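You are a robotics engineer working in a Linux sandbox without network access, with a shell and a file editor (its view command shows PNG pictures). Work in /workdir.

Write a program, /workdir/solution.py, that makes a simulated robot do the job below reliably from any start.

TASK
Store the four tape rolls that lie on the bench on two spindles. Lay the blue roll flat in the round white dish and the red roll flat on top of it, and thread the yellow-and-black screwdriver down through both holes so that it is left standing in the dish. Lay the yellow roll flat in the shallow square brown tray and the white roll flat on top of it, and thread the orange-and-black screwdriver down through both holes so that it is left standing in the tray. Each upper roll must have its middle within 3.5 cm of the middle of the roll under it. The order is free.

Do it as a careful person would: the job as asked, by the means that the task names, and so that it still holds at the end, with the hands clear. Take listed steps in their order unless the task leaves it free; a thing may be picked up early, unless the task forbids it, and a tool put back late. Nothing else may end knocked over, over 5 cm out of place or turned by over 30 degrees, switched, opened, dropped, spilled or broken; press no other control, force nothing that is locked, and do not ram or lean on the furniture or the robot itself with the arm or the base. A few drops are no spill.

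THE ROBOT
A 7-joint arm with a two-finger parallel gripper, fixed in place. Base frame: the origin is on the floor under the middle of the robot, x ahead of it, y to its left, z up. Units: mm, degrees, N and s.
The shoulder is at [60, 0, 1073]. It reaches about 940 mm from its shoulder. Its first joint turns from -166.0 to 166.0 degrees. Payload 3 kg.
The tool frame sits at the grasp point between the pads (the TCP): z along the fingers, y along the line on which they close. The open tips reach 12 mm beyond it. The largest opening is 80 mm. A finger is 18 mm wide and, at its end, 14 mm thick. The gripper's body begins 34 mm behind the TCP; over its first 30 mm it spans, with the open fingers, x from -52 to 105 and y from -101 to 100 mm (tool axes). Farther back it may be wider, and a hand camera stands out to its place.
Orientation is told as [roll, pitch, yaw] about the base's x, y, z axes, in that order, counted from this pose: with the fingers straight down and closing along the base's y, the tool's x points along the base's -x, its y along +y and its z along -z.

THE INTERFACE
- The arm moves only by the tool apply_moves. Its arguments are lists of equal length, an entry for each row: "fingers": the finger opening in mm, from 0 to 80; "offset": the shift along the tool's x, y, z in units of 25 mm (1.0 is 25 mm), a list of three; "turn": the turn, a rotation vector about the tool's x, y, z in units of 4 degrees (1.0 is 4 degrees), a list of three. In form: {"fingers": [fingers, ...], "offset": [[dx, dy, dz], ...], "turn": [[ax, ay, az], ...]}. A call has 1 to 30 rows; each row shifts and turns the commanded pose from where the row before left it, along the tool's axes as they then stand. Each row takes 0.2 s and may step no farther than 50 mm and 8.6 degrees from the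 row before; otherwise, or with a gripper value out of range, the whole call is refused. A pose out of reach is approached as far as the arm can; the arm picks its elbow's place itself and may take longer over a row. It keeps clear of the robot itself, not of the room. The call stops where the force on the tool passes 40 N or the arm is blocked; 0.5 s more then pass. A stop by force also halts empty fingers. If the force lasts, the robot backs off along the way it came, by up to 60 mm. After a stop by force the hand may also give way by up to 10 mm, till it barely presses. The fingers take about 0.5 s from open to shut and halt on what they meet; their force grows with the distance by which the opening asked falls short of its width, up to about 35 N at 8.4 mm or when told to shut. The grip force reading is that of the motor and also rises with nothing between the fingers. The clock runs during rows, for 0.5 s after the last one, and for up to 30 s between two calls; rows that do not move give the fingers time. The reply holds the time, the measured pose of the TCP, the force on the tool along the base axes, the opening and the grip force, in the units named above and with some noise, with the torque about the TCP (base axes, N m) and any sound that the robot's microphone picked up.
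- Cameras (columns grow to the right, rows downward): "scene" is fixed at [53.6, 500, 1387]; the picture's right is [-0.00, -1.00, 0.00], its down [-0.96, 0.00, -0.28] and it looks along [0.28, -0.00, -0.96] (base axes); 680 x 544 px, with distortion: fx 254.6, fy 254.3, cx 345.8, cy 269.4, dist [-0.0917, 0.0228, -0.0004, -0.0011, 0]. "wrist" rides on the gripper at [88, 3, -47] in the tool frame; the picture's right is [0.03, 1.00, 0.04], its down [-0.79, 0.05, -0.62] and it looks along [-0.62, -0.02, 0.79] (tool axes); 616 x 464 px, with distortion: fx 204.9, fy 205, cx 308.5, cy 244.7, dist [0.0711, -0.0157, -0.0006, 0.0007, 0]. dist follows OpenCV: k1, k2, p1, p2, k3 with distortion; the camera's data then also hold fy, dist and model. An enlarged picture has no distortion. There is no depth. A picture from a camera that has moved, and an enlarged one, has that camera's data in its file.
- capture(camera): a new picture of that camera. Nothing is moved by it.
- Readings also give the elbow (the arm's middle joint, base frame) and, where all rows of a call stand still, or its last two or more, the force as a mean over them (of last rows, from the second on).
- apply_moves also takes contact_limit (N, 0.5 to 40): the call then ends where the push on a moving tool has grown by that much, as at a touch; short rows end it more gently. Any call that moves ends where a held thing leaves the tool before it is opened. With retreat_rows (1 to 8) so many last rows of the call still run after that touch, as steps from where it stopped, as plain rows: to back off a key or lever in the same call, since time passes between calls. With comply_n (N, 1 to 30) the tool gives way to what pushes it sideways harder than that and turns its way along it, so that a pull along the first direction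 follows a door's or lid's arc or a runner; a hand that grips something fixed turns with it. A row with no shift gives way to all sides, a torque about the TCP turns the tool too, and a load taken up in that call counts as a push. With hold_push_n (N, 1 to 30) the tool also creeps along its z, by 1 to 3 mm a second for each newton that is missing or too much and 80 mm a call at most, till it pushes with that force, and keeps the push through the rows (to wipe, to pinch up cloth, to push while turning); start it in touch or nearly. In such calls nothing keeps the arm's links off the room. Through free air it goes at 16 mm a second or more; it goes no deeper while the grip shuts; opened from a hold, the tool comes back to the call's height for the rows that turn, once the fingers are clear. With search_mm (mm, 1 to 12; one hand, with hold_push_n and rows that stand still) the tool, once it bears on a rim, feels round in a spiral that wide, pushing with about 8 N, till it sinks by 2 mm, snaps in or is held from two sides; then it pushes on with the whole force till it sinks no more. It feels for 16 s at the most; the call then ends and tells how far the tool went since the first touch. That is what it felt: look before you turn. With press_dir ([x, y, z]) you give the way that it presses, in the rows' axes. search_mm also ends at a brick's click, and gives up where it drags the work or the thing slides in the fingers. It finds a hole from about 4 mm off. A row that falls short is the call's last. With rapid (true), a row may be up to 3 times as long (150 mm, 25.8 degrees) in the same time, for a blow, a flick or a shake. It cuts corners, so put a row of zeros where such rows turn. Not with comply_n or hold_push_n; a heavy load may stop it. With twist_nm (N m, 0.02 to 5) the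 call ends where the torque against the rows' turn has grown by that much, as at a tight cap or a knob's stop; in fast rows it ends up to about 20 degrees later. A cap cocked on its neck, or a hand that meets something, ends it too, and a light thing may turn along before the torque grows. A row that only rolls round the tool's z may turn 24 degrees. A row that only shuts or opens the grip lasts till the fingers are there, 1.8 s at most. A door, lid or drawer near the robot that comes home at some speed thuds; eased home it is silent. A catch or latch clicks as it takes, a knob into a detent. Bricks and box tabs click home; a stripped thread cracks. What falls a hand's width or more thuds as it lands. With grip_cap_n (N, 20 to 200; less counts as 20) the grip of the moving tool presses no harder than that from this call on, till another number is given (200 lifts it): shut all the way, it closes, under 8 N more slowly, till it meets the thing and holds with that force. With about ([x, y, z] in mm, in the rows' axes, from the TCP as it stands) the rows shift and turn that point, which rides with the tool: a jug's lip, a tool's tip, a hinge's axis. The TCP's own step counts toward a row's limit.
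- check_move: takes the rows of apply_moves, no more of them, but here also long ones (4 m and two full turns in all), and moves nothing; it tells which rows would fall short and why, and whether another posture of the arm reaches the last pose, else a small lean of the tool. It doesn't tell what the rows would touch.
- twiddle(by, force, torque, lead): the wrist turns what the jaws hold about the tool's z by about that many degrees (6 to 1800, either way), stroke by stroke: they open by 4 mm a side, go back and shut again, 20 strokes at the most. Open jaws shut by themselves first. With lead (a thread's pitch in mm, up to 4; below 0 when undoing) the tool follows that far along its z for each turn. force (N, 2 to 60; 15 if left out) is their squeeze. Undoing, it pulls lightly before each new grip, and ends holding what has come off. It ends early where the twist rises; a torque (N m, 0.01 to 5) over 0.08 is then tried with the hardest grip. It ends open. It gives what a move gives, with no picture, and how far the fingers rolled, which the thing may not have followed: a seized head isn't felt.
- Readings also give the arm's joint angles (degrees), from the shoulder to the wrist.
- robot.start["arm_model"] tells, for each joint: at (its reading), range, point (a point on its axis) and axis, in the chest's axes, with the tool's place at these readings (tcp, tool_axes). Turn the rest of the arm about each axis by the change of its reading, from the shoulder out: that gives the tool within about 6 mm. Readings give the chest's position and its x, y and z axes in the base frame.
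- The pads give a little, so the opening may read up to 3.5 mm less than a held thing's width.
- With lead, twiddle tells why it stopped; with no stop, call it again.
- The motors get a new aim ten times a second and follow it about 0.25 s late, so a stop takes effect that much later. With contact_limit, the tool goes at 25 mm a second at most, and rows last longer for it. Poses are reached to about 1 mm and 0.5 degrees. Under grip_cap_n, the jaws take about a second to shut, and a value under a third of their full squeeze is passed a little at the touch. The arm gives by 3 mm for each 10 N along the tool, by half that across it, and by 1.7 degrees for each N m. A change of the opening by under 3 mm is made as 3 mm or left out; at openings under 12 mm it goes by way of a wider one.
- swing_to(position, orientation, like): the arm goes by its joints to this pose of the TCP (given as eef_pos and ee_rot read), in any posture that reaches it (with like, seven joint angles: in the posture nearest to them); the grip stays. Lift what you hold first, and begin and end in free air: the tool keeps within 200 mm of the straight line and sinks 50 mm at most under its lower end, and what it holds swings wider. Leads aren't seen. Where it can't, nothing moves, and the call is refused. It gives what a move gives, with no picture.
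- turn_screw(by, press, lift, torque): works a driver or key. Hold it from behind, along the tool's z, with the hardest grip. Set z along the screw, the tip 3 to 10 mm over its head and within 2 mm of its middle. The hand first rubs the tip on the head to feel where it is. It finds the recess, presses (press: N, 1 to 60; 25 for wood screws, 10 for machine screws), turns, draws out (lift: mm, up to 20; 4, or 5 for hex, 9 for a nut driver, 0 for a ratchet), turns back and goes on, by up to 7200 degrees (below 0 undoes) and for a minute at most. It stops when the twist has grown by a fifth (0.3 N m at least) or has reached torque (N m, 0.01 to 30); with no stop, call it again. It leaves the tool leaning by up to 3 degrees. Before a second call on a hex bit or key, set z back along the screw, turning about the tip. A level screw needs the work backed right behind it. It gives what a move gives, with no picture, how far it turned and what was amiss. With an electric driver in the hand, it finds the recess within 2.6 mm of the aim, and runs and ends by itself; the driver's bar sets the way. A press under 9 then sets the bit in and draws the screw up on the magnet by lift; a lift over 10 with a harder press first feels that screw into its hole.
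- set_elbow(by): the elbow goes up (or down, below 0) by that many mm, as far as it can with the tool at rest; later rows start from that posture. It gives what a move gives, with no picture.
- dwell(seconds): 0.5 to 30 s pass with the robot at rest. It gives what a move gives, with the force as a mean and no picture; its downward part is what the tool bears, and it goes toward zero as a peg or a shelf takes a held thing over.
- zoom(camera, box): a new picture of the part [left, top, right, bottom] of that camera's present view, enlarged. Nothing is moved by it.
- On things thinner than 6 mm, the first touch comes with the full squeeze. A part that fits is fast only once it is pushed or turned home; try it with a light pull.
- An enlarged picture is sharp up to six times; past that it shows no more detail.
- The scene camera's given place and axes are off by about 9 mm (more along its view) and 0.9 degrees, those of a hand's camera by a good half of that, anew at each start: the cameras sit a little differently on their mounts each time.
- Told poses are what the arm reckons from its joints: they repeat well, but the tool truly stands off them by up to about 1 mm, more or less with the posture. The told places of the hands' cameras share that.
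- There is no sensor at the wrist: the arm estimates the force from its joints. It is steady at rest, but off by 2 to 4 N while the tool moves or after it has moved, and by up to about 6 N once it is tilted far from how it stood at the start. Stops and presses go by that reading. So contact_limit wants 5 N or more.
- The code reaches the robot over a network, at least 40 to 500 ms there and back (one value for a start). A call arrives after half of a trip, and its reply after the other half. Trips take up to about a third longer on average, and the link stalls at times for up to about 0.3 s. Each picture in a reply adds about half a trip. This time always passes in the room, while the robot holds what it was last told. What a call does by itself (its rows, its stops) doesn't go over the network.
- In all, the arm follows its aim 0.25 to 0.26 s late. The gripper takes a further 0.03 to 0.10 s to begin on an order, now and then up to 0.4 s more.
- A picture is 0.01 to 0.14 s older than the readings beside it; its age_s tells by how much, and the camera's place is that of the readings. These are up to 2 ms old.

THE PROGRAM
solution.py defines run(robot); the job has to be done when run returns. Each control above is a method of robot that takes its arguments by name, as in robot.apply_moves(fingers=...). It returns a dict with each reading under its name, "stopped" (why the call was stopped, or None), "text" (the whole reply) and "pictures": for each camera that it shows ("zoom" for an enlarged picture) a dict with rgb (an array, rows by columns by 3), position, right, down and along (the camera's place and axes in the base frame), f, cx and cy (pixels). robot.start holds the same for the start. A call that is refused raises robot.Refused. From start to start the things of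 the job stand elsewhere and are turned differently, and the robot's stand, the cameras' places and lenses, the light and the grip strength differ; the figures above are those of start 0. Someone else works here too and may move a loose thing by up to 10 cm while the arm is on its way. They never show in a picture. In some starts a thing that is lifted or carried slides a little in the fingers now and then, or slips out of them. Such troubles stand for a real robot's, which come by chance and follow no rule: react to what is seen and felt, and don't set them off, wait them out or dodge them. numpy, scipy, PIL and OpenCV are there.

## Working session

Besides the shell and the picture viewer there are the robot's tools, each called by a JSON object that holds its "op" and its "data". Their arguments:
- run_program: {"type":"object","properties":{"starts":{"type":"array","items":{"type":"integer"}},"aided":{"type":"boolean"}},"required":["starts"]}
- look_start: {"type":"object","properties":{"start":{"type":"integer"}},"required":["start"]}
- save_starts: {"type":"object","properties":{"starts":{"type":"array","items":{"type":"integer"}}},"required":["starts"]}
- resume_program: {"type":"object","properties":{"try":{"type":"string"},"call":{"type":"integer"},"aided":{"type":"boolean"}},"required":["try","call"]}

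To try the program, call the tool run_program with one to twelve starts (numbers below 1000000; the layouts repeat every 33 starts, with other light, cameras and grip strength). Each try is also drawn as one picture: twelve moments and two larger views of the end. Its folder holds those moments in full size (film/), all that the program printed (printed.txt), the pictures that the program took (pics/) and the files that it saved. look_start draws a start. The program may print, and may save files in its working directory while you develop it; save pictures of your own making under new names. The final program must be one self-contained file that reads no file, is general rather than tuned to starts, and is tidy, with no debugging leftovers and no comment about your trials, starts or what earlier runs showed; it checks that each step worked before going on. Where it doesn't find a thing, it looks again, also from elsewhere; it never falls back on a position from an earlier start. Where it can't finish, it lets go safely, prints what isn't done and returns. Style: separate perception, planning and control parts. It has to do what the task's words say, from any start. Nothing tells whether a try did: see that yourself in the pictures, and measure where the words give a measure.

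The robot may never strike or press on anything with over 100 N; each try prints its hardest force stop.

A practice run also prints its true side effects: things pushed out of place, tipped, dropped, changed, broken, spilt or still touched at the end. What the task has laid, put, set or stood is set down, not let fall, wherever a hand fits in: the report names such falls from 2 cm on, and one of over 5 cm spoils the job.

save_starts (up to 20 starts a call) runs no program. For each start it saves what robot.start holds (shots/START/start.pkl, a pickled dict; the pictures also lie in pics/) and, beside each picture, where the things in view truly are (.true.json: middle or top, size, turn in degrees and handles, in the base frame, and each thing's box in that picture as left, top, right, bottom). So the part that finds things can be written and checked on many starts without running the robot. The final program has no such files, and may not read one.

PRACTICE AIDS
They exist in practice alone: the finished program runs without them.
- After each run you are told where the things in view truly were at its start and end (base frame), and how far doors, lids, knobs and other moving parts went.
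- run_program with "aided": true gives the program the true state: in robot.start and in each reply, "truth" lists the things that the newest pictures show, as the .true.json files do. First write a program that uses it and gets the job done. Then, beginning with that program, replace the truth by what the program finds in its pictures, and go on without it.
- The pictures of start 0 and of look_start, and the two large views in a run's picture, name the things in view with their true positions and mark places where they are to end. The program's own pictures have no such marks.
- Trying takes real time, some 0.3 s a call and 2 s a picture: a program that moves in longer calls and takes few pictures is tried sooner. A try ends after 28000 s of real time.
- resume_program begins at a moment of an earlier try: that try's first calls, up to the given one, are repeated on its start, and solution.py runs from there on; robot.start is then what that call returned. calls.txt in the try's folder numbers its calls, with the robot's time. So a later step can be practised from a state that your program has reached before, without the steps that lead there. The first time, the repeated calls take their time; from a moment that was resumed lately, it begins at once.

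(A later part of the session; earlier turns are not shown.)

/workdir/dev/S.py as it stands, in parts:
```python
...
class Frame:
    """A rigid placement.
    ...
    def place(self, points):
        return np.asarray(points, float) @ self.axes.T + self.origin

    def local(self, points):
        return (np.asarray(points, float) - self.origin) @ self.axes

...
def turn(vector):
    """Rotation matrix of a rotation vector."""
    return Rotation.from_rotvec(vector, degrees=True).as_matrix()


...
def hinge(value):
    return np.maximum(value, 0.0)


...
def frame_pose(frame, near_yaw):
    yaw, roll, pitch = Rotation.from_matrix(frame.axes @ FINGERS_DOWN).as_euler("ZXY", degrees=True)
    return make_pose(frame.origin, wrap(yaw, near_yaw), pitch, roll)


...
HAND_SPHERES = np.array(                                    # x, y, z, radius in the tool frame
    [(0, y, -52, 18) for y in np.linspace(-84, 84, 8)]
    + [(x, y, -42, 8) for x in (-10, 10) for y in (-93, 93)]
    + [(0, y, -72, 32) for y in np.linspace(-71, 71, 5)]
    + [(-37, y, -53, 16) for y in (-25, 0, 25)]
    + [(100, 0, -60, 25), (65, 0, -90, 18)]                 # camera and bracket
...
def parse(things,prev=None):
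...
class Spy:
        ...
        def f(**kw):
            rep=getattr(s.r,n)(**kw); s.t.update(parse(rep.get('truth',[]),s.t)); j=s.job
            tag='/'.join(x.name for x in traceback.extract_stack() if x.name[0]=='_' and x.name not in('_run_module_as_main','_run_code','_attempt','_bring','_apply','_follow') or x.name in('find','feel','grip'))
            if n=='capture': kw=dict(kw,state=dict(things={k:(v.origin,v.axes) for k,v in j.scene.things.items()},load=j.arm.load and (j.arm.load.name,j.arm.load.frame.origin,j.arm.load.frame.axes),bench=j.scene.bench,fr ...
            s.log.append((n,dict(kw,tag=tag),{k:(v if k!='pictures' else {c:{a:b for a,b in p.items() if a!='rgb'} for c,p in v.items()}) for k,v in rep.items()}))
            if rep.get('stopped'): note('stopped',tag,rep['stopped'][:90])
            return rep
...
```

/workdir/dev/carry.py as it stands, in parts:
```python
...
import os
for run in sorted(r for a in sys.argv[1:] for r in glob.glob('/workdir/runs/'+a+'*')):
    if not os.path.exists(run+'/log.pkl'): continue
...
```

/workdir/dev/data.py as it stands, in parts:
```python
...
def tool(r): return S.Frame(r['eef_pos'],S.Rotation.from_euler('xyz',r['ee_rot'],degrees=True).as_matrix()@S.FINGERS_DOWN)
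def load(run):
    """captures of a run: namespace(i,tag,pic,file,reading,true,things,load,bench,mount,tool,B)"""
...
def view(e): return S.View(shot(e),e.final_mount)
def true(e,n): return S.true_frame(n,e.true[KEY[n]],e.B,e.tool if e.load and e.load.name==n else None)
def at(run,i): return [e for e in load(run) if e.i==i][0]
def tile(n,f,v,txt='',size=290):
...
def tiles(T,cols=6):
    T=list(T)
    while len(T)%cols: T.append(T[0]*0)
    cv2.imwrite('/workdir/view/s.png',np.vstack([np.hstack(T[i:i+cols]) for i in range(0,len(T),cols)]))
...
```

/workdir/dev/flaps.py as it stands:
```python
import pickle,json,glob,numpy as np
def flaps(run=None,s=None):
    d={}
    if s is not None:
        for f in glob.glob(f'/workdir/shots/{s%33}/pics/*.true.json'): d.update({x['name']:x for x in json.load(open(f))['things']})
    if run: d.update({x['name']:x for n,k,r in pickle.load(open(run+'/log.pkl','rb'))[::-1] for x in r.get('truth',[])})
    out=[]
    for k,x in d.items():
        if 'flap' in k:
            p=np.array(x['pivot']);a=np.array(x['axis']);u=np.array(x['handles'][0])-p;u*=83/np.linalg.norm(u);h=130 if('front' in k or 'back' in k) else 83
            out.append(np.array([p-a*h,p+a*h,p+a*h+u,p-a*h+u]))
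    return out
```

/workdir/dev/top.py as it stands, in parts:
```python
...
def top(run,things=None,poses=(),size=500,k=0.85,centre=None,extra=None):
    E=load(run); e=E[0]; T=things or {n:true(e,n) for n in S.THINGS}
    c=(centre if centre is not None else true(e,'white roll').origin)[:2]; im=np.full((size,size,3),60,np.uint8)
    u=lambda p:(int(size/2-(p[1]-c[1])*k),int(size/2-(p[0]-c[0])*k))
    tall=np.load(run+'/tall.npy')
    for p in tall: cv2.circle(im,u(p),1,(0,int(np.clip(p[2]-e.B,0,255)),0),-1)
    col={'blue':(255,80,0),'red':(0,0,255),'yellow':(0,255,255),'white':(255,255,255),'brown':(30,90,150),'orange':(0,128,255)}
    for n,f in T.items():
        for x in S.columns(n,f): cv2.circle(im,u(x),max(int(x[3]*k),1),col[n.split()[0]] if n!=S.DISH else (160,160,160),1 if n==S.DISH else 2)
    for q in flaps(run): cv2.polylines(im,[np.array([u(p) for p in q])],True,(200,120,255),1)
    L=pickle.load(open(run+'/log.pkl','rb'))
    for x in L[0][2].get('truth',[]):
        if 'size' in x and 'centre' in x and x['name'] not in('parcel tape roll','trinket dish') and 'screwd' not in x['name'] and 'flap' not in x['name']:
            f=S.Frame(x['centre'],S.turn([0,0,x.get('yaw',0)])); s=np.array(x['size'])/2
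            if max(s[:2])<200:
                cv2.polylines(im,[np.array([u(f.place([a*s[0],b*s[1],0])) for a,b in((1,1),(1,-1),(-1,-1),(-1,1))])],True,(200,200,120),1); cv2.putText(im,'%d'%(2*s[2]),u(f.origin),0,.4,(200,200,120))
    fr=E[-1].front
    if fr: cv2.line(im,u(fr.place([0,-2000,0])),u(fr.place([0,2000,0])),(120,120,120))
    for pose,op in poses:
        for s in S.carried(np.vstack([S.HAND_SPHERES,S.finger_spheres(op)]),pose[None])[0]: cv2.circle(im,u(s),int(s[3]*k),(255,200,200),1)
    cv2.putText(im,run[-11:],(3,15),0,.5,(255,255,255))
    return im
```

{"op": "run_program", "data": {"starts": [27,20,33,34,35,36,37,38,39,40], "aided": true}}

```text
start 27: the program ran to its end; ended at 440 s after 213 calls; force stops 0; side effects: none; picture: runs/023_start27/film.png
truly, at the start (base frame, mm): parcel tape roll middle [620.0, 259.0, 835.0], turned -130.0 degrees; trinket dish middle [562.0, 395.0, 823.0], turned 130.0 degrees; parcel tape roll middle [708.0, 151.0, 835.0], turned 49.0 degrees; flat screwdriver middle [191.0, 685.0, 826.0], turned -133.0 degrees; trinket dish top [562.0, 395.0, 819.0], turned 130.0 degrees; parcel tape roll middle [279.0, 586.0, 835.0], turned -150.0 degrees; brown tray top [436.0, 526.0, 814.0], turned -95.0 degrees; parcel tape roll middle [760.0, 413.0, 835.0], turned 99.0 degrees; cross screwdriver middle [65.0, 790.0, 826.0], turned 142.0 degrees
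truly, at the end (base frame, mm): parcel tape roll middle [562.0, 395.0, 859.0], turned -162.0 degrees; trinket dish middle [562.0, 395.0, 823.0], turned 130.0 degrees; parcel tape roll middle [563.0, 394.0, 907.0], turned -95.0 degrees; flat screwdriver middle [581.0, 391.0, 925.0], turned 174.0 degrees; parcel tape roll middle [435.0, 527.0, 839.0], turned -150.0 degrees; parcel tape roll middle [436.0, 526.0, 887.0], turned 0.0 degrees; cross screwdriver middle [460.0, 505.0, 916.0], turned 140.0 degrees; order carton left flap middle [648.0, 569.0, 966.0], turned to 126.2 degrees (shut 0.0, open 170.0); tray middle [436.0, 526.0, 826.0], turned -95.0 degrees
truly, parts that move: order carton front flap turns from 0 (shut) to 170 (open) degrees: 155.1 at the start, 155.1 to 155.1 on the way, 155.1 at the end; order carton left flap turns from 0 (shut) to 170 (open) degrees: 126.2 at the start, 126.2 to 126.2 on the way, 126.2 at the end; order carton back flap turns from 0 (shut) to 170 (open) degrees: 161.5 at the start, 161.5 to 161.5 on the way, 161.5 at the end; postal scale tare button slides from 0 (shut) to 3 (open) mm: -0 at the start, -0 to -0 on the way, -0 at the end; barcode scanner power switch turns from -10 (shut) to 10 (open) degrees: -10 at the start, -10 to -10 on the way, -10 at the end; order carton right flap turns from 0 (shut) to 170 (open) degrees: 125.4 at the start, 125.4 to 125.4 on the way, 125.4 at the end; postal scale power switch turns from -10 (shut) to 10 (open) degrees: -10 at the start, -10 to -10 on the way, -10 at the end
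Setback: the yellow roll does not stay where it is.
Both spindles are complete.

start 20: the program ran to its end; ended at 320 s after 160 calls; force stops 0; side effects: none; picture: runs/023_start20/film.png
truly, at the start (base frame, mm): parcel tape roll middle [648.0, 168.0, 842.0], turned 32.0 degrees; trinket dish middle [615.0, 374.0, 830.0], turned -79.0 degrees; parcel tape roll middle [793.0, 52.0, 842.0], turned -130.0 degrees; flat screwdriver middle [222.0, 625.0, 833.0], turned -132.0 degrees; trinket dish top [615.0, 374.0, 826.0], turned -79.0 degrees; parcel tape roll middle [299.0, 558.0, 842.0], turned -141.0 degrees; brown tray top [468.0, 478.0, 821.0], turned -142.0 degrees; parcel tape roll middle [757.0, 254.0, 842.0], turned -85.0 degrees; cross screwdriver middle [187.0, 806.0, 833.0], turned 148.0 degrees; tray middle [468.0, 478.0, 833.0], turned -142.0 degrees
truly, at the end (base frame, mm): parcel tape roll middle [615.0, 373.0, 866.0], turned 37.0 degrees; trinket dish middle [615.0, 374.0, 830.0], turned -79.0 degrees; parcel tape roll middle [615.0, 374.0, 914.0], turned -17.0 degrees; flat screwdriver middle [632.0, 366.0, 932.0], turned 153.0 degrees; parcel tape roll middle [468.0, 479.0, 846.0], turned -176.0 degrees; parcel tape roll middle [471.0, 479.0, 894.0], turned -79.0 degrees; cross screwdriver middle [499.0, 468.0, 923.0], turned 162.0 degrees; tray middle [467.0, 478.0, 833.0], turned -142.0 degrees
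truly, parts that move: order carton front flap turns from 0 (shut) to 170 (open) degrees: 127.9 at the start, 127.9 to 127.9 on the way, 127.9 at the end; barcode scanner power switch turns from -10 (shut) to 10 (open) degrees: -10 at the start, -10 to -10 on the way, -10 at the end; order carton right flap turns from 0 (shut) to 170 (open) degrees: 142.8 at the start, 142.8 to 142.8 on the way, 142.8 at the end; postal scale tare button slides from 0 (shut) to 3 (open) mm: -0 at the start, -0 to -0 on the way, -0 at the end; postal scale power switch turns from -10 (shut) to 10 (open) degrees: -10 at the start, -10 to -10 on the way, -10 at the end; order carton left flap turns from 0 (shut) to 170 (open) degrees: 130.1 at the start, 130.1 to 130.1 on the way, 130.1 at the end; label printer print button slides from 0 (shut) to 3 (open) mm: -0 at the start, -0 to -0 on the way, -0 at the end
Both spindles are complete.

start 33: the program ran to its end; ended at 380 s after 178 calls; force stops 0; side effects: none; picture: runs/023_start33/film.png
truly, at the start (base frame, mm): parcel tape roll middle [658.0, 205.0, 844.0], turned -139.0 degrees; trinket dish middle [648.0, 344.0, 832.0], turned -151.0 degrees; parcel tape roll middle [842.0, 62.0, 844.0], turned 28.0 degrees; flat screwdriver middle [297.0, 650.0, 836.0], turned -139.0 degrees; trinket dish top [648.0, 344.0, 828.0], turned -151.0 degrees; parcel tape roll middle [309.0, 526.0, 844.0], turned 120.0 degrees; brown tray top [524.0, 477.0, 823.0], turned -48.0 degrees; parcel tape roll middle [813.0, 248.0, 844.0], turned 150.0 degrees; cross screwdriver middle [162.0, 750.0, 835.0], turned -176.0 degrees; tray middle [524.0, 477.0, 835.0], turned -48.0 degrees
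truly, at the end (base frame, mm): parcel tape roll middle [648.0, 345.0, 868.0], turned 40.0 degrees; trinket dish middle [648.0, 344.0, 832.0], turned -151.0 degrees; parcel tape roll middle [650.0, 345.0, 916.0], turned 151.0 degrees; flat screwdriver middle [668.0, 342.0, 934.0], turned 172.0 degrees; parcel tape roll middle [524.0, 477.0, 848.0], turned -9.0 degrees; parcel tape roll middle [525.0, 478.0, 896.0], turned 156.0 degrees; cross screwdriver middle [553.0, 463.0, 925.0], turned 151.0 degrees; tray middle [524.0, 477.0, 835.0], turned -48.0 degrees
truly, parts that move: order carton front flap turns from 0 (shut) to 170 (open) degrees: 167 at the start, 167 to 167 on the way, 167 at the end; order carton left flap turns from 0 (shut) to 170 (open) degrees: 138.3 at the start, 138.3 to 138.3 on the way, 138.3 at the end; order carton right flap turns from 0 (shut) to 170 (open) degrees: 124.4 at the start, 124.4 to 124.4 on the way, 124.4 at the end; barcode scanner power switch turns from -10 (shut) to 10 (open) degrees: -10 at the start, -10 to -10 on the way, -10 at the end; postal scale tare button slides from 0 (shut) to 3 (open) mm: -0 at the start, -0 to -0 on the way, -0 at the end; postal scale power switch turns from -10 (shut) to 10 (open) degrees: -10 at the start, -10 to -10 on the way, -10 at the end
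Setback: the orange screwdriver has slipped out of the fingers.
Both spindles are complete.

start 34: the program ran to its end; ended at 303 s after 157 calls; force stops 0; side effects: none; picture: runs/023_start34/film.png
truly, at the start (base frame, mm): parcel tape roll middle [669.0, 241.0, 851.0], turned -143.0 degrees; trinket dish middle [630.0, 433.0, 839.0], turned 130.0 degrees; parcel tape roll middle [803.0, 127.0, 851.0], turned -20.0 degrees; flat screwdriver middle [263.0, 667.0, 842.0], turned -120.0 degrees; trinket dish top [630.0, 433.0, 835.0], turned 130.0 degrees; parcel tape roll middle [338.0, 600.0, 851.0], turned -162.0 degrees; brown tray top [485.0, 495.0, 830.0], turned -136.0 degrees; parcel tape roll middle [829.0, 368.0, 851.0], turned 136.0 degrees; cross screwdriver middle [189.0, 834.0, 842.0], turned 107.0 degrees
truly, at the end (base frame, mm): parcel tape roll middle [630.0, 433.0, 875.0], turned -4.0 degrees; trinket dish middle [630.0, 433.0, 839.0], turned 130.0 degrees; parcel tape roll middle [630.0, 434.0, 923.0], turned -127.0 degrees; flat screwdriver middle [648.0, 428.0, 941.0], turned 160.0 degrees; parcel tape roll middle [486.0, 496.0, 855.0], turned -127.0 degrees; parcel tape roll middle [485.0, 496.0, 903.0], turned 135.0 degrees; cross screwdriver middle [516.0, 493.0, 930.0], turned 178.0 degrees; tray middle [485.0, 495.0, 842.0], turned -136.0 degrees
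truly, parts that move: order carton front flap turns from 0 (shut) to 170 (open) degrees: 120.5 at the start, 120.5 to 120.5 on the way, 120.5 at the end; order carton left flap turns from 0 (shut) to 170 (open) degrees: 157.5 at the start, 157.5 to 157.5 on the way, 157.5 at the end; order carton right flap turns from 0 (shut) to 170 (open) degrees: 146.8 at the start, 146.8 to 146.8 on the way, 146.8 at the end; postal scale tare button slides from 0 (shut) to 3 (open) mm: -0 at the start, -0 to -0 on the way, -0 at the end; barcode scanner power switch turns from -10 (shut) to 10 (open) degrees: -10 at the start, -10 to -10 on the way, -10 at the end; postal scale power switch turns from -10 (shut) to 10 (open) degrees: -10 at the start, -10 to -10 on the way, -10 at the end; label printer print button slides from 0 (shut) to 3 (open) mm: -0 at the start, -0 to -0 on the way, -0 at the end
Both spindles are complete.

start 35: the program ran to its end; ended at 439 s after 193 calls; force stops 0; side effects: none; picture: runs/023_start35/film.png
truly, at the start (base frame, mm): parcel tape roll middle [608.0, 258.0, 844.0], turned 35.0 degrees; trinket dish middle [641.0, 453.0, 832.0], turned 82.0 degrees; parcel tape roll middle [791.0, 116.0, 844.0], turned -127.0 degrees; flat screwdriver middle [262.0, 716.0, 835.0], turned -137.0 degrees; trinket dish top [641.0, 453.0, 828.0], turned 82.0 degrees; parcel tape roll middle [347.0, 619.0, 844.0], turned 112.0 degrees; brown tray top [491.0, 539.0, 823.0], turned -124.0 degrees; parcel tape roll middle [773.0, 364.0, 844.0], turned 123.0 degrees; cross screwdriver middle [187.0, 891.0, 835.0], turned 146.0 degrees; tray middle [491.0, 539.0, 835.0], turned -124.0 degrees
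truly, at the end (base frame, mm): parcel tape roll middle [640.0, 454.0, 868.0], turned 70.0 degrees; trinket dish middle [641.0, 454.0, 832.0], turned 82.0 degrees; parcel tape roll middle [640.0, 455.0, 916.0], turned -87.0 degrees; flat screwdriver middle [642.0, 432.0, 934.0], turned 110.0 degrees; parcel tape roll middle [490.0, 540.0, 848.0], turned 68.0 degrees; brown tray top [491.0, 539.0, 823.0], turned -124.0 degrees; parcel tape roll middle [491.0, 540.0, 896.0], turned 83.0 degrees; cross screwdriver middle [517.0, 525.0, 925.0], turned 147.0 degrees; order carton front flap middle [763.0, 471.0, 976.0], turned to 131.9 degrees (shut 0.0, open 170.0); tray middle [491.0, 539.0, 835.0], turned -124.0 degrees
truly, parts that move: order carton front flap turns from 0 (shut) to 170 (open) degrees: 131.9 at the start, 131.9 to 131.9 on the way, 131.9 at the end; order carton left flap turns from 0 (shut) to 170 (open) degrees: 149.5 at the start, 149.5 to 149.5 on the way, 149.5 at the end; order carton right flap turns from 0 (shut) to 170 (open) degrees: 158.6 at the start, 158.6 to 158.6 on the way, 158.6 at the end; barcode scanner power switch turns from -10 (shut) to 10 (open) degrees: -10 at the start, -10 to -10 on the way, -10 at the end; postal scale tare button slides from 0 (shut) to 3 (open) mm: -0 at the start, -0 to -0 on the way, -0 at the end; postal scale power switch turns from -10 (shut) to 10 (open) degrees: -10 at the start, -10 to -10 on the way, -10 at the end; order carton back flap turns from 0 (shut) to 170 (open) degrees: 154.9 at the start, 154.9 to 154.9 on the way, 154.9 at the end; label printer print button slides from 0 (shut) to 3 (open) mm: -0 at the start, -0 to -0 on the way, -0 at the end
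Both spindles are complete.

start 36: the program ran to its end; ended at 301 s after 160 calls; force stops 0; side effects: none; picture: runs/023_start36/film.png
truly, at the start (base frame, mm): parcel tape roll middle [504.0, 228.0, 852.0], turned 149.0 degrees; trinket dish middle [588.0, 409.0, 840.0], turned -60.0 degrees; parcel tape roll middle [701.0, 79.0, 852.0], turned 93.0 degrees; flat screwdriver middle [204.0, 633.0, 844.0], turned -151.0 degrees; trinket dish top [588.0, 409.0, 836.0], turned -60.0 degrees; parcel tape roll middle [249.0, 499.0, 852.0], turned 123.0 degrees; brown tray top [424.0, 468.0, 831.0], turned -125.0 degrees; parcel tape roll middle [795.0, 311.0, 852.0], turned -38.0 degrees; cross screwdriver middle [126.0, 742.0, 843.0], turned 115.0 degrees; tray middle [424.0, 468.0, 843.0], turned -125.0 degrees
truly, at the end (base frame, mm): parcel tape roll middle [587.0, 409.0, 876.0], turned -126.0 degrees; trinket dish middle [588.0, 410.0, 840.0], turned -60.0 degrees; parcel tape roll middle [588.0, 408.0, 924.0], turned -49.0 degrees; flat screwdriver middle [607.0, 408.0, 942.0], turned -179.0 degrees; parcel tape roll middle [424.0, 470.0, 856.0], turned 137.0 degrees; parcel tape roll middle [425.0, 468.0, 904.0], turned -27.0 degrees; cross screwdriver middle [448.0, 448.0, 933.0], turned 141.0 degrees; tray middle [424.0, 468.0, 843.0], turned -125.0 degrees; order carton front flap middle [828.0, 428.0, 991.0], turned to 116.8 degrees (shut 0.0, open 170.0)
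truly, parts that move: postal scale tare button slides from 0 (shut) to 3 (open) mm: -0 at the start, -0 to -0 on the way, -0 at the end; order carton left flap turns from 0 (shut) to 170 (open) degrees: 143.8 at the start, 143.8 to 143.8 on the way, 143.8 at the end; order carton front flap turns from 0 (shut) to 170 (open) degrees: 116.8 at the start, 116.8 to 116.8 on the way, 116.8 at the end; barcode scanner power switch turns from -10 (shut) to 10 (open) degrees: -10 at the start, -10 to -10 on the way, -10 at the end; postal scale power switch turns from -10 (shut) to 10 (open) degrees: -10 at the start, -10 to -10 on the way, -10 at the end; order carton back flap turns from 0 (shut) to 170 (open) degrees: 137.7 at the start, 137.7 to 137.7 on the way, 137.7 at the end; order carton right flap turns from 0 (shut) to 170 (open) degrees: 123 at the start, 123 to 123 on the way, 123 at the end
Both spindles are complete.

start 37: the program ran to its end; ended at 349 s after 169 calls; force stops 0; side effects: none; picture: runs/023_start37/film.png
truly, at the start (base frame, mm): parcel tape roll middle [655.0, 231.0, 834.0], turned -118.0 degrees; trinket dish middle [647.0, 408.0, 822.0], turned -131.0 degrees; parcel tape roll middle [851.0, 90.0, 834.0], turned 19.0 degrees; flat screwdriver middle [278.0, 711.0, 826.0], turned -130.0 degrees; trinket dish top [647.0, 408.0, 818.0], turned -131.0 degrees; parcel tape roll middle [345.0, 574.0, 834.0], turned -39.0 degrees; brown tray top [502.0, 515.0, 814.0], turned -135.0 degrees; parcel tape roll middle [796.0, 286.0, 834.0], turned 30.0 degrees; cross screwdriver middle [205.0, 868.0, 826.0], turned 173.0 degrees
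truly, at the end (base frame, mm): parcel tape roll middle [648.0, 408.0, 858.0], turned -68.0 degrees; trinket dish middle [647.0, 408.0, 822.0], turned -131.0 degrees; parcel tape roll middle [646.0, 408.0, 906.0], turned 154.0 degrees; flat screwdriver middle [665.0, 404.0, 925.0], turned 171.0 degrees; parcel tape roll middle [502.0, 515.0, 838.0], turned -38.0 degrees; brown tray top [502.0, 515.0, 814.0], turned -135.0 degrees; parcel tape roll middle [503.0, 515.0, 886.0], turned 30.0 degrees; cross screwdriver middle [526.0, 496.0, 915.0], turned 142.0 degrees
truly, parts that move: order carton front flap turns from 0 (shut) to 170 (open) degrees: 117.8 at the start, 117.8 to 117.8 on the way, 117.8 at the end; order carton right flap turns from 0 (shut) to 170 (open) degrees: 136.3 at the start, 136.3 to 136.3 on the way, 136.3 at the end; order carton left flap turns from 0 (shut) to 170 (open) degrees: 138.6 at the start, 138.6 to 138.6 on the way, 138.6 at the end; postal scale tare button slides from 0 (shut) to 3 (open) mm: -0 at the start, -0 to -0 on the way, -0 at the end; barcode scanner power switch turns from -10 (shut) to 10 (open) degrees: -10 at the start, -10 to -10 on the way, -10 at the end; postal scale power switch turns from -10 (shut) to 10 (open) degrees: -10 at the start, -10 to -10 on the way, -10 at the end
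Both spindles are complete.

start 38: the program ran to its end; ended at 340 s after 158 calls; force stops 0; side effects: none; picture: runs/023_start38/film.png
truly, at the start (base frame, mm): parcel tape roll middle [593.0, -352.0, 845.0], turned 157.0 degrees; trinket dish middle [750.0, -215.0, 833.0], turned -7.0 degrees; parcel tape roll middle [567.0, -528.0, 845.0], turned -172.0 degrees; flat screwdriver middle [722.0, 237.0, 836.0], turned 169.0 degrees; trinket dish top [750.0, -215.0, 829.0], turned -7.0 degrees; parcel tape roll middle [650.0, 123.0, 845.0], turned 67.0 degrees; brown tray top [727.0, -58.0, 824.0], turned 170.0 degrees; parcel tape roll middle [780.0, -380.0, 845.0], turned -163.0 degrees; cross screwdriver middle [727.0, 359.0, 836.0], turned -44.0 degrees; tray middle [727.0, -58.0, 836.0], turned 170.0 degrees
truly, at the end (base frame, mm): parcel tape roll middle [750.0, -215.0, 869.0], turned -67.0 degrees; trinket dish middle [750.0, -215.0, 833.0], turned -7.0 degrees; parcel tape roll middle [750.0, -214.0, 917.0], turned -79.0 degrees; flat screwdriver middle [750.0, -233.0, 935.0], turned 93.0 degrees; parcel tape roll middle [727.0, -57.0, 849.0], turned 109.0 degrees; parcel tape roll middle [727.0, -56.0, 897.0], turned -154.0 degrees; cross screwdriver middle [742.0, -30.0, 926.0], turned -122.0 degrees; tray middle [727.0, -58.0, 836.0], turned 170.0 degrees
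truly, parts that move: order carton front flap turns from 0 (shut) to 170 (open) degrees: 132.2 at the start, 132.2 to 132.2 on the way, 132.2 at the end; order carton right flap turns from 0 (shut) to 170 (open) degrees: 120.5 at the start, 120.5 to 120.5 on the way, 120.5 at the end; barcode scanner power switch turns from -10 (shut) to 10 (open) degrees: -10 at the start, -10 to -10 on the way, -10 at the end; order carton left flap turns from 0 (shut) to 170 (open) degrees: 136.8 at the start, 136.8 to 136.8 on the way, 136.8 at the end; postal scale power switch turns from -10 (shut) to 10 (open) degrees: -10 at the start, -10 to -10 on the way, -10 at the end; postal scale tare button slides from 0 (shut) to 3 (open) mm: -0 at the start, -0 to -0 on the way, -0 at the end
Both spindles are complete.

start 39: the program ran to its end; ended at 360 s after 161 calls; force stops 0; side effects: none; picture: runs/023_start39/film.png
truly, at the start (base frame, mm): parcel tape roll middle [572.0, 202.0, 841.0], turned -175.0 degrees; trinket dish middle [520.0, 346.0, 829.0], turned 123.0 degrees; parcel tape roll middle [734.0, 92.0, 841.0], turned 49.0 degrees; flat screwdriver middle [177.0, 638.0, 833.0], turned -139.0 degrees; trinket dish top [520.0, 346.0, 825.0], turned 123.0 degrees; parcel tape roll middle [269.0, 569.0, 841.0], turned -116.0 degrees; brown tray top [398.0, 477.0, 820.0], turned -133.0 degrees; parcel tape roll middle [709.0, 289.0, 841.0], turned -74.0 degrees; cross screwdriver middle [145.0, 822.0, 832.0], turned 128.0 degrees
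truly, at the end (base frame, mm): parcel tape roll middle [520.0, 347.0, 865.0], turned -170.0 degrees; trinket dish middle [520.0, 346.0, 829.0], turned 123.0 degrees; parcel tape roll middle [520.0, 346.0, 913.0], turned 55.0 degrees; flat screwdriver middle [538.0, 344.0, 932.0], turned 168.0 degrees; parcel tape roll middle [398.0, 478.0, 845.0], turned -112.0 degrees; parcel tape roll middle [399.0, 478.0, 893.0], turned -69.0 degrees; cross screwdriver middle [428.0, 478.0, 922.0], turned 179.0 degrees; order carton front flap middle [743.0, 527.0, 976.0], turned to 126.5 degrees (shut 0.0, open 170.0)
truly, parts that move: order carton front flap turns from 0 (shut) to 170 (open) degrees: 126.5 at the start, 126.5 to 126.5 on the way, 126.5 at the end; postal scale tare button slides from 0 (shut) to 3 (open) mm: -0 at the start, -0 to -0 on the way, -0 at the end; postal scale power switch turns from -10 (shut) to 10 (open) degrees: -10 at the start, -10 to -10 on the way, -10 at the end; order carton right flap turns from 0 (shut) to 170 (open) degrees: 152.3 at the start, 152.3 to 152.3 on the way, 152.3 at the end; order carton left flap turns from 0 (shut) to 170 (open) degrees: 132.9 at the start, 132.9 to 132.9 on the way, 132.9 at the end; barcode scanner power switch turns from -10 (shut) to 10 (open) degrees: -10 at the start, -10 to -10 on the way, -10 at the end; label printer print button slides from 0 (shut) to 3 (open) mm: -0 at the start, -0 to -0 on the way, -0 at the end
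Both spindles are complete.

start 40: the program ran to its end; ended at 352 s after 178 calls; force stops 0; side effects: none; picture: runs/023_start40/film.png
truly, at the start (base frame, mm): parcel tape roll middle [636.0, 263.0, 853.0], turned -147.0 degrees; trinket dish middle [671.0, 455.0, 841.0], turned 164.0 degrees; parcel tape roll middle [828.0, 143.0, 853.0], turned 117.0 degrees; flat screwdriver middle [255.0, 728.0, 844.0], turned -155.0 degrees; trinket dish top [671.0, 455.0, 837.0], turned 164.0 degrees; parcel tape roll middle [315.0, 627.0, 853.0], turned -129.0 degrees; brown tray top [479.0, 564.0, 832.0], turned -128.0 degrees; parcel tape roll middle [794.0, 393.0, 853.0], turned 63.0 degrees; cross screwdriver middle [140.0, 887.0, 844.0], turned 141.0 degrees
truly, at the end (base frame, mm): parcel tape roll middle [671.0, 454.0, 877.0], turned 53.0 degrees; trinket dish middle [671.0, 455.0, 841.0], turned 164.0 degrees; parcel tape roll middle [670.0, 455.0, 925.0], turned 151.0 degrees; flat screwdriver middle [662.0, 435.0, 942.0], turned 77.0 degrees; parcel tape roll middle [479.0, 565.0, 857.0], turned -148.0 degrees; parcel tape roll middle [480.0, 564.0, 905.0], turned 56.0 degrees; cross screwdriver middle [503.0, 543.0, 934.0], turned 142.0 degrees; tray middle [479.0, 564.0, 844.0], turned -128.0 degrees
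truly, parts that move: order carton left flap turns from 0 (shut) to 170 (open) degrees: 158.7 at the start, 158.2 to 158.7 on the way, 158.3 at the end; order carton front flap turns from 0 (shut) to 170 (open) degrees: 150.1 at the start, 150.1 to 150.1 on the way, 150.1 at the end; order carton back flap turns from 0 (shut) to 170 (open) degrees: 155.9 at the start, 155.9 to 155.9 on the way, 155.9 at the end; postal scale power switch turns from -10 (shut) to 10 (open) degrees: -10 at the start, -10 to -10 on the way, -10 at the end; barcode scanner power switch turns from -10 (shut) to 10 (open) degrees: -10 at the start, -10 to -10 on the way, -10 at the end; postal scale tare button slides from 0 (shut) to 3 (open) mm: -0 at the start, -0 to -0 on the way, -0 at the end; order carton right flap turns from 0 (shut) to 170 (open) degrees: 123.8 at the start, 123.8 to 123.8 on the way, 123.8 at the end
Both spindles are complete.
```

```bash
cd /workdir; dev/py dev/sm.py 023; sed -n '/STEP white roll 1$/,/STEP red roll 1/p' runs/023_start27/dev.txt | grep -v "plan travel" | cut -c1-140 | head -50
```

```text
023_start20 calls 160 marks 27 dB 0.6 off [1, 1, 1, 3] tilt 76 74
     91 stopped _lay/_set_down/feel/_call stopped in row 6: the force on the tool changed by as much as was asked; 
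     108 stopped _lay/_set_down/feel/_call stopped in row 6: the force on the tool changed by as much as was asked;
     ERR 112:red=43 159:sy=5
023_start27 calls 213 marks 28 dB 0.4 off [0, 1, 1, 1] tilt 76 74
     125 SETBACK the yellow roll does not stay where it is [ 382.  596. 1072.   -0.    0.  -15.]
     NONE 103:yellow 107:yellow 111:yellow 115:yellow 119:yellow 123:yellow
     COST 82:grip white roll=1398, 82:draw out white roll=860, 89:grip white roll=305, 93:grip white roll=403, 101:travel=514
023_start33 calls 178 marks 24 dB 0.6 off [1, 2, 0, 1] tilt 76 74
     145 stopped _thread/_call stopped in row 9: the held thing left the tool; the commanded pose is now the measur
     146 SLIP the orange screwdriver has slipped out of the fingers
023_start34 calls 157 marks 26 dB 0.5 off [0, 1, 1, 1] tilt 77 70
023_start35 calls 193 marks 24 dB 0.8 off [1, 1, 1, 1] tilt 88 75
     162 stopped _pick_up_driver/_fetch/_set_down/feel/_call stopped in row 6: the force on the tool changed by as 
     ERR 56:blue=53 57:blue=54 59:blue=53 61:blue=53 98:white=43 99:white=43 101:white=43 103:white=43
     COST 89:grip white roll=468, 123:lay red roll=482, 153:grip orange sd=inf
023_start36 calls 160 marks 19 dB 1.0 off [1, 1, 2, 2] tilt 75 74
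     ERR 111:red=47
023_start37 calls 169 marks 25 dB 0.6 off [1, 2, 0, 1] tilt 77 74
     COST 131:grip orange sd=inf
023_start38 calls 158 marks 25 dB 1.8 off [0, 1, 1, 1] tilt 77 74
023_start39 calls 161 marks 21 dB -0.3 off [1, 1, 1, 1] tilt 76 74
023_start40 calls 178 marks 21 dB 0.9 off [1, 1, 1, 1] tilt 89 73
     148 stopped _pick_up_driver/_fetch/_set_down/feel/_call stopped in row 6: the force on the tool changed by as 
     COST 51:lay blue roll=628, 51:travel=310, 75:grip white roll=551, 75:draw out white roll=424, 106:lay red roll=608, 139:grip orange sd=inf
82 STEP white roll 1
82  plan grip the white roll cost 1398 ok 3/230 [717. 402. 845. -75.   0.  24.] cpu 37
82  plan draw out the white roll cost 860 ok 27/252 [715. 337. 903.  78.   7. -31.] cpu 38
84  again white roll 0.9 1.0 1.4 best 0.91 1.00
84  seen white roll 0.91 1.00 [759. 412. 811.] err [-0.8 -1.4  0.4] tilt 0.0/0
86  again white roll 0.84 0.3 1.1 best None
86  seen white roll 0.84 0.30 [759. 413. 811.] err [-0.8 -0.3  0.4] tilt 0.0/0
89  plan grip the white roll cost 305 ok 49/230 [680. 339. 845. -45.   0.  24.] cpu 39
92  again white roll 0.97 0.84 8.2 best 0.97 0.84
92  seen white roll 0.97 0.84 [717. 375. 811.] err [-0.5  0.2  0.4] tilt 0.0/0
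93  again white roll 0.97 0.84 0.1 best 0.97 0.84
93  seen white roll 0.97 0.84 [717. 375. 811.] err [-0.5  0.1  0.4] tilt 0.0/0
93  plan grip the white roll cost 403 ok 39/230 [687. 344. 845. -45.   0.  24.] cpu 41
95  again white roll 0.97 0.86 0.1 best 0.97 0.86
95  seen white roll 0.97 0.86 [717. 375. 811.] err [-0.5  0.   0.4] tilt 0.0/0
97  again white roll 0.93 0.78 0.5 best 0.93 0.78
97  seen white roll 0.93 0.78 [717. 375. 811.] err [-0.9  0.4  0.4] tilt 0.0/0
101  held white roll 0.90 0.76 [-13.6  43.7  30.5] [-12.2  43.   31.5] err [-0.9 -0.2 -0.2] tilt 0.6/0 | was err [ 1.  -1.   0.1] tilt 0.2/0
101  plan lay the white roll cost 10 ok 68/68 [404. 497. 977. -50.   0.  25.] cpu 43
103  held white roll 0.93 0.78 [-12.2  43.   31.5] [-12.8  42.3  32.4] err [-0.5  0.3 -0.5] tilt 0.2/1 | was err [-0.2  0.9  0.6] tilt 0.1/1
103  again yellow roll 0.64 0.12 0.6 best None
103  seen yellow roll NONE
103  plan get a view cost 14 ok 36/36 [ 383.  595. 1073.   -1.    0.  -15.] cpu 44
105  held white roll 0.86 0.78 [-12.8  42.3  32.4] [-12.4  43.1  32.8] err [-0.3  0.6 -0.7] tilt 39.0/39 | was err [-0.1 -0.2 -0.3] tilt 39.
105  seen yellow roll 0.97 1.00 [436. 526. 815.] err [ 0.6 -0.5 -0.1] tilt 0.0/0
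105  plan lay the white roll cost 17 ok 67/68 [404. 497. 978. -50.   0.  24.] cpu 45
107  held white roll 0.93 0.78 [-12.4  43.1  32.8] [-12.8  43.   32.2] err [-0.3 -0.3 -1.1] tilt 0.6/1 | was err [-0.7  0.2 -1.5] tilt 0.4/1
107  again yellow roll 0.66 0.15 0.5 best None
107  seen yellow roll NONE
107  plan get a view cost 14 ok 36/36 [ 383.  595. 1073.   -1.    0.  -15.] cpu 45
109  held white roll 0.86 0.78 [-12.8  43.   32.2] [-12.5  43.1  32. ] err [-0.2 -0.1 -0.9] tilt 39.0/39 | was err [ 0.2 -0.1 -1. ] tilt 39.
109  seen yellow roll 0.97 1.00 [435. 526. 815.] err [ 0.4 -0.5 -0.1] tilt 0.0/0
109  plan lay the white roll cost 17 ok 68/68 [403. 497. 977. -50.   0.  24.] cpu 46
111  held white roll 0.94 0.78 [-12.5  43.1  32. ] [-12.5  43.2  32.1] err [-0.5  0.7 -1.1] tilt 0.5/1 | was err [-0.5  0.5 -1. ] tilt 0.4/1
111  again yellow roll 0.66 0.14 0.5 best None
111  seen yellow roll NONE
111  plan get a view cost 14 ok 36/36 [ 383.  595. 1073.   -0.    0.  -15.] cpu 47
113  held white roll 0.88 0.78 [-12.5  43.2  32.1] [-13.1  42.9  32.4] err [ 0.2 -0.2 -1.2] tilt 39.1/39 | was err [-0.5  0.1 -1.2] tilt 39.
113  seen yellow roll 0.97 1.00 [436. 526. 815.] err [ 0.6 -0.6 -0.1] tilt 0.0/0
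113  plan lay the white roll cost 17 ok 68/68 [403. 498. 978. -50.   0.  24.] cpu 48
115  held white roll 0.91 0.78 [-13.1  42.9  32.4] [-12.6  43.   32. ] err [-0.2  0.6 -0.3] tilt 0.2/0 | was err [-0.1  0.2 -0.9] tilt 0.2/0
115  again yellow roll 0.66 0.16 0.4 best None
115  seen yellow roll NONE
115  plan get a view cost 14 ok 36/36 [ 383.  595. 1073.   -1.    0.  -15.] cpu 48
117  held white roll 0.83 0.78 [-12.6  43.   32. ] [-12.6  42.9  32.7] err [-0.4  0.1 -1.2] tilt 38.9/39 | was err [-0.7  0.1 -0.6] tilt 39.
117  seen yellow roll 0.97 1.00 [436. 526. 815.] err [ 0.6 -0.6 -0.1] tilt 0.0/0
117  plan lay the white roll cost 17 ok 68/68 [404. 497. 978. -50.   0.  24.] cpu 49
119  held white roll 0.92 0.78 [-12.6  42.9  32.7] [-12.6  42.8  32.1] err [-0.3  0.1 -0.6] tilt 0.5/0 | was err [-0.3  0.2 -1.1] tilt 0.2/0
119  again yellow roll 0.67 0.17 0.2 best None
119  seen yellow roll NONE
```

```bash
cd /workdir && cat > dev/flapt.py <<'E'
from data import *
from flaps import flaps
for run in sorted(r for a in sys.argv[1:] for r in glob.glob('/workdir/runs/'+a+'*')):
    L=pickle.load(open(run+'/log.pkl','rb')); last={}
    P=S.cKDTree(np.vstack([q[0]+a*(q[1]-q[0])+b*(q[3]-q[0]) for q in flaps(run) for a in np.linspace(0,1,50) for b in np.linspace(0,1,16)])); o=[]
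    for i,(n,kw,r) in enumerate(L):
        if 'eef_pos' in r:
            t=tool(r); g=P.query(t.place(S.HAND_SPHERES[:,:3]))[0]-S.HAND_SPHERES[:,3]
            if g.min()<14: o.append('%d:%s:%.0f(%s)'%(i,kw['tag'].replace('/_call','')[-14:],g.min(),S.HAND_SPHERES[g.argmin(),:3].round().astype(int).tolist()))
        for x in r.get('truth',[]):
            if 'flap' in x['name']:
                v=[x[k] for k in x if k in('angle','at','turned','value','state')]
                if x['name'] in last and last[x['name']]!=v: o.append('MOVED %d %s %s'%(i,x['name'],v))
                last[x['name']]=v
    print(run[-11:],*o[:12])
E
dev/py dev/flapt.py 023; cat > /tmp/a.py <<'E'
from top import *
e=at('/workdir/runs/023_start27',103); T=[cv2.resize(cv2.imread(e.file),(500,500)),tile('yellow roll',true(e,'yellow roll'),view(e),'',500),top('/workdir/runs/023_start40')]
print(S.frame_pose(e.tool,0).round(),e.B)
tiles(T,3)
L=pickle.load(open('/workdir/runs/023_start40/log.pkl','rb')); print([x for x in L[0][2]['truth'] if 'flap' in x['name']][:1])
E
dev/py /tmp/a.py
```

```text
023_start20
023_start27
023_start33
023_start34
023_start35
023_start36
023_start37
023_start38
023_start39
023_start40 54:_lay:12([0, 71, -72]) 55:_lay/feel:7([0, 71, -72]) 56:_set_down/feel:10([0, 71, -72]) 57:n/_let_go/grip:10([0, 71, -72])
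[403. 498. 996. -50.   0.  25.] 811.0
[]
```

View /workdir/view/s.png

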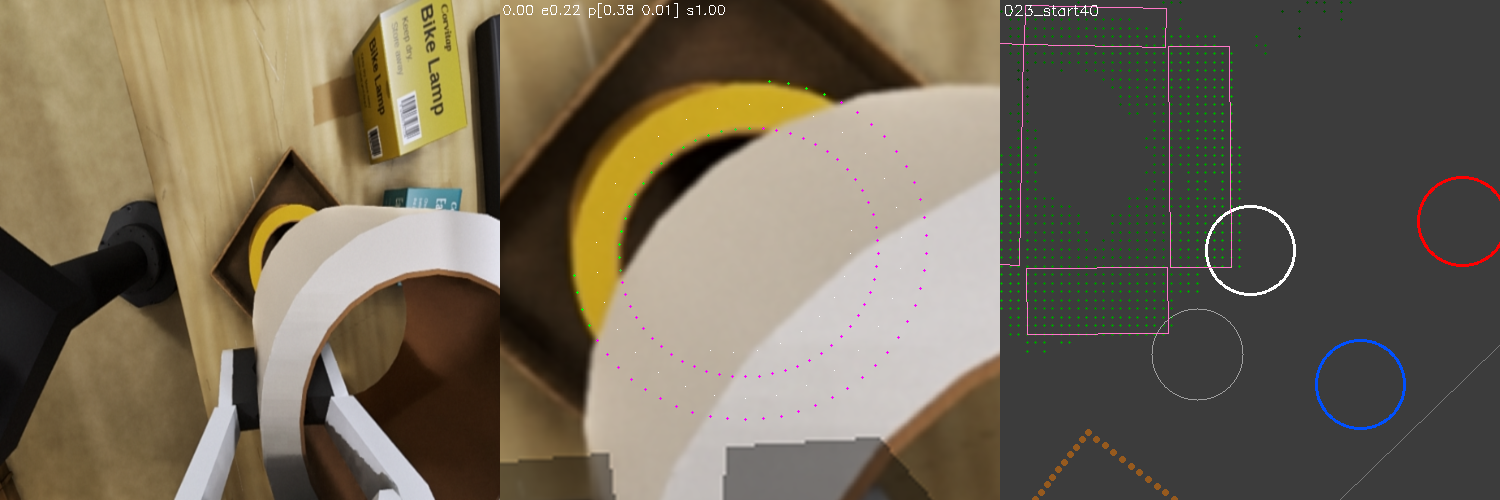

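```bash
cd /workdir && cat > /tmp/a.py <<'E'
from data import *
import os
seen={}
for run in sorted(glob.glob('/workdir/runs/0[12]*_start*'),key=lambda r:(int(r.split('start')[1])%33,int(r.split('start')[1]))):
    s=int(run.split('start')[1])
    if s in seen or not os.path.exists(run+'/log.pkl'): continue
    L=pickle.load(open(run+'/log.pkl','rb')); T=S.parse(L[0][2].get('truth',[]))
    C=[x for n,k,r in L for x in r.get('truth',[]) if x['name']=='order carton' and 'centre' in x]
    if not C or 'white' not in T: continue
    seen[s]=1; f=S.Frame(C[0]['centre'],S.turn([0,0,C[0]['yaw']])); o=[]
    for key in('white','dish','tray'):
        p=np.abs(f.local(T[key]['centre'])[:2]); d=[]
        for half in([130+82,85],[130,85+82]):
            q=p-half; d.append(np.linalg.norm(S.hinge(q))+min(q.max(),0))
        o.append(round(min(d)))
    print(s,np.round(C[0]['centre'][:2]).astype(int).tolist(),int(C[0]['yaw']),o[:2],end=' | ')
E
dev/py /tmp/a.py
```

```text
0 [928, 541] -48 [115, 173] | 33 [928, 541] -48 [115, 173] | 1 [945, 557] -45 [49, 144] | 34 [945, 558] -45 [49, 144] | 2 [848, 545] -49 [8, 50] | 35 [848, 545] -49 [8, 50] | 3 [879, 518] -29 [55, 100] | 36 [879, 518] -29 [55, 100] | 4 [903, 578] -55 [100, 140] | 37 [903, 578] -55 [100, 140] | 5 [1025, -367] -122 [36, 147] | 38 [1025, -367] -122 [36, 147] | 6 [817, 608] -42 [142, 226] | 39 [817, 608] -42 [142, 226] | 7 [903, 573] 0 [13, 39] | 40 [903, 573] 0 [13, 39] | 8 [812, 556] -10 [-1, 4] | 9 [816, 502] -31 [69, 71] | 10 [870, 542] -83 [44, 128] | 11 [906, 535] -61 [132, 184] | 12 [946, 469] -25 [76, 115] | 13 [830, 646] -56 [61, 186] | 14 [771, 608] -41 [12, 88] | 15 [903, 456] -47 [43, 86] | 16 [758, 606] -23 [71, 43] | 17 [859, 660] 13 [37, 97] | 18 [923, 399] -23 [32, 67] | 19 [945, 507] -108 [11, 158]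 | 20 [925, 500] -77 [89, 163] | 21 [928, 507] -14 [70, 136] | 22 [817, 597] -40 [6, 82] | 23 [934, 521] -96 [72, 138] | 24 [818, 586] -49 [65, 99] | 25 [747, 658] -42 [15, 87] | 26 [944, 418] -12 [29, 84] | 27 [802, 580] 4 [-3, 92] | 28 [799, 680] -45 [64, 164] | 29 [853, 611] -39 [22, 132] | 30 [861, 529] -53 [-3, 64] | 31 [936, 522] -64 [72, 146] | 32 [833, 619] -92 [36, 72] | 
```

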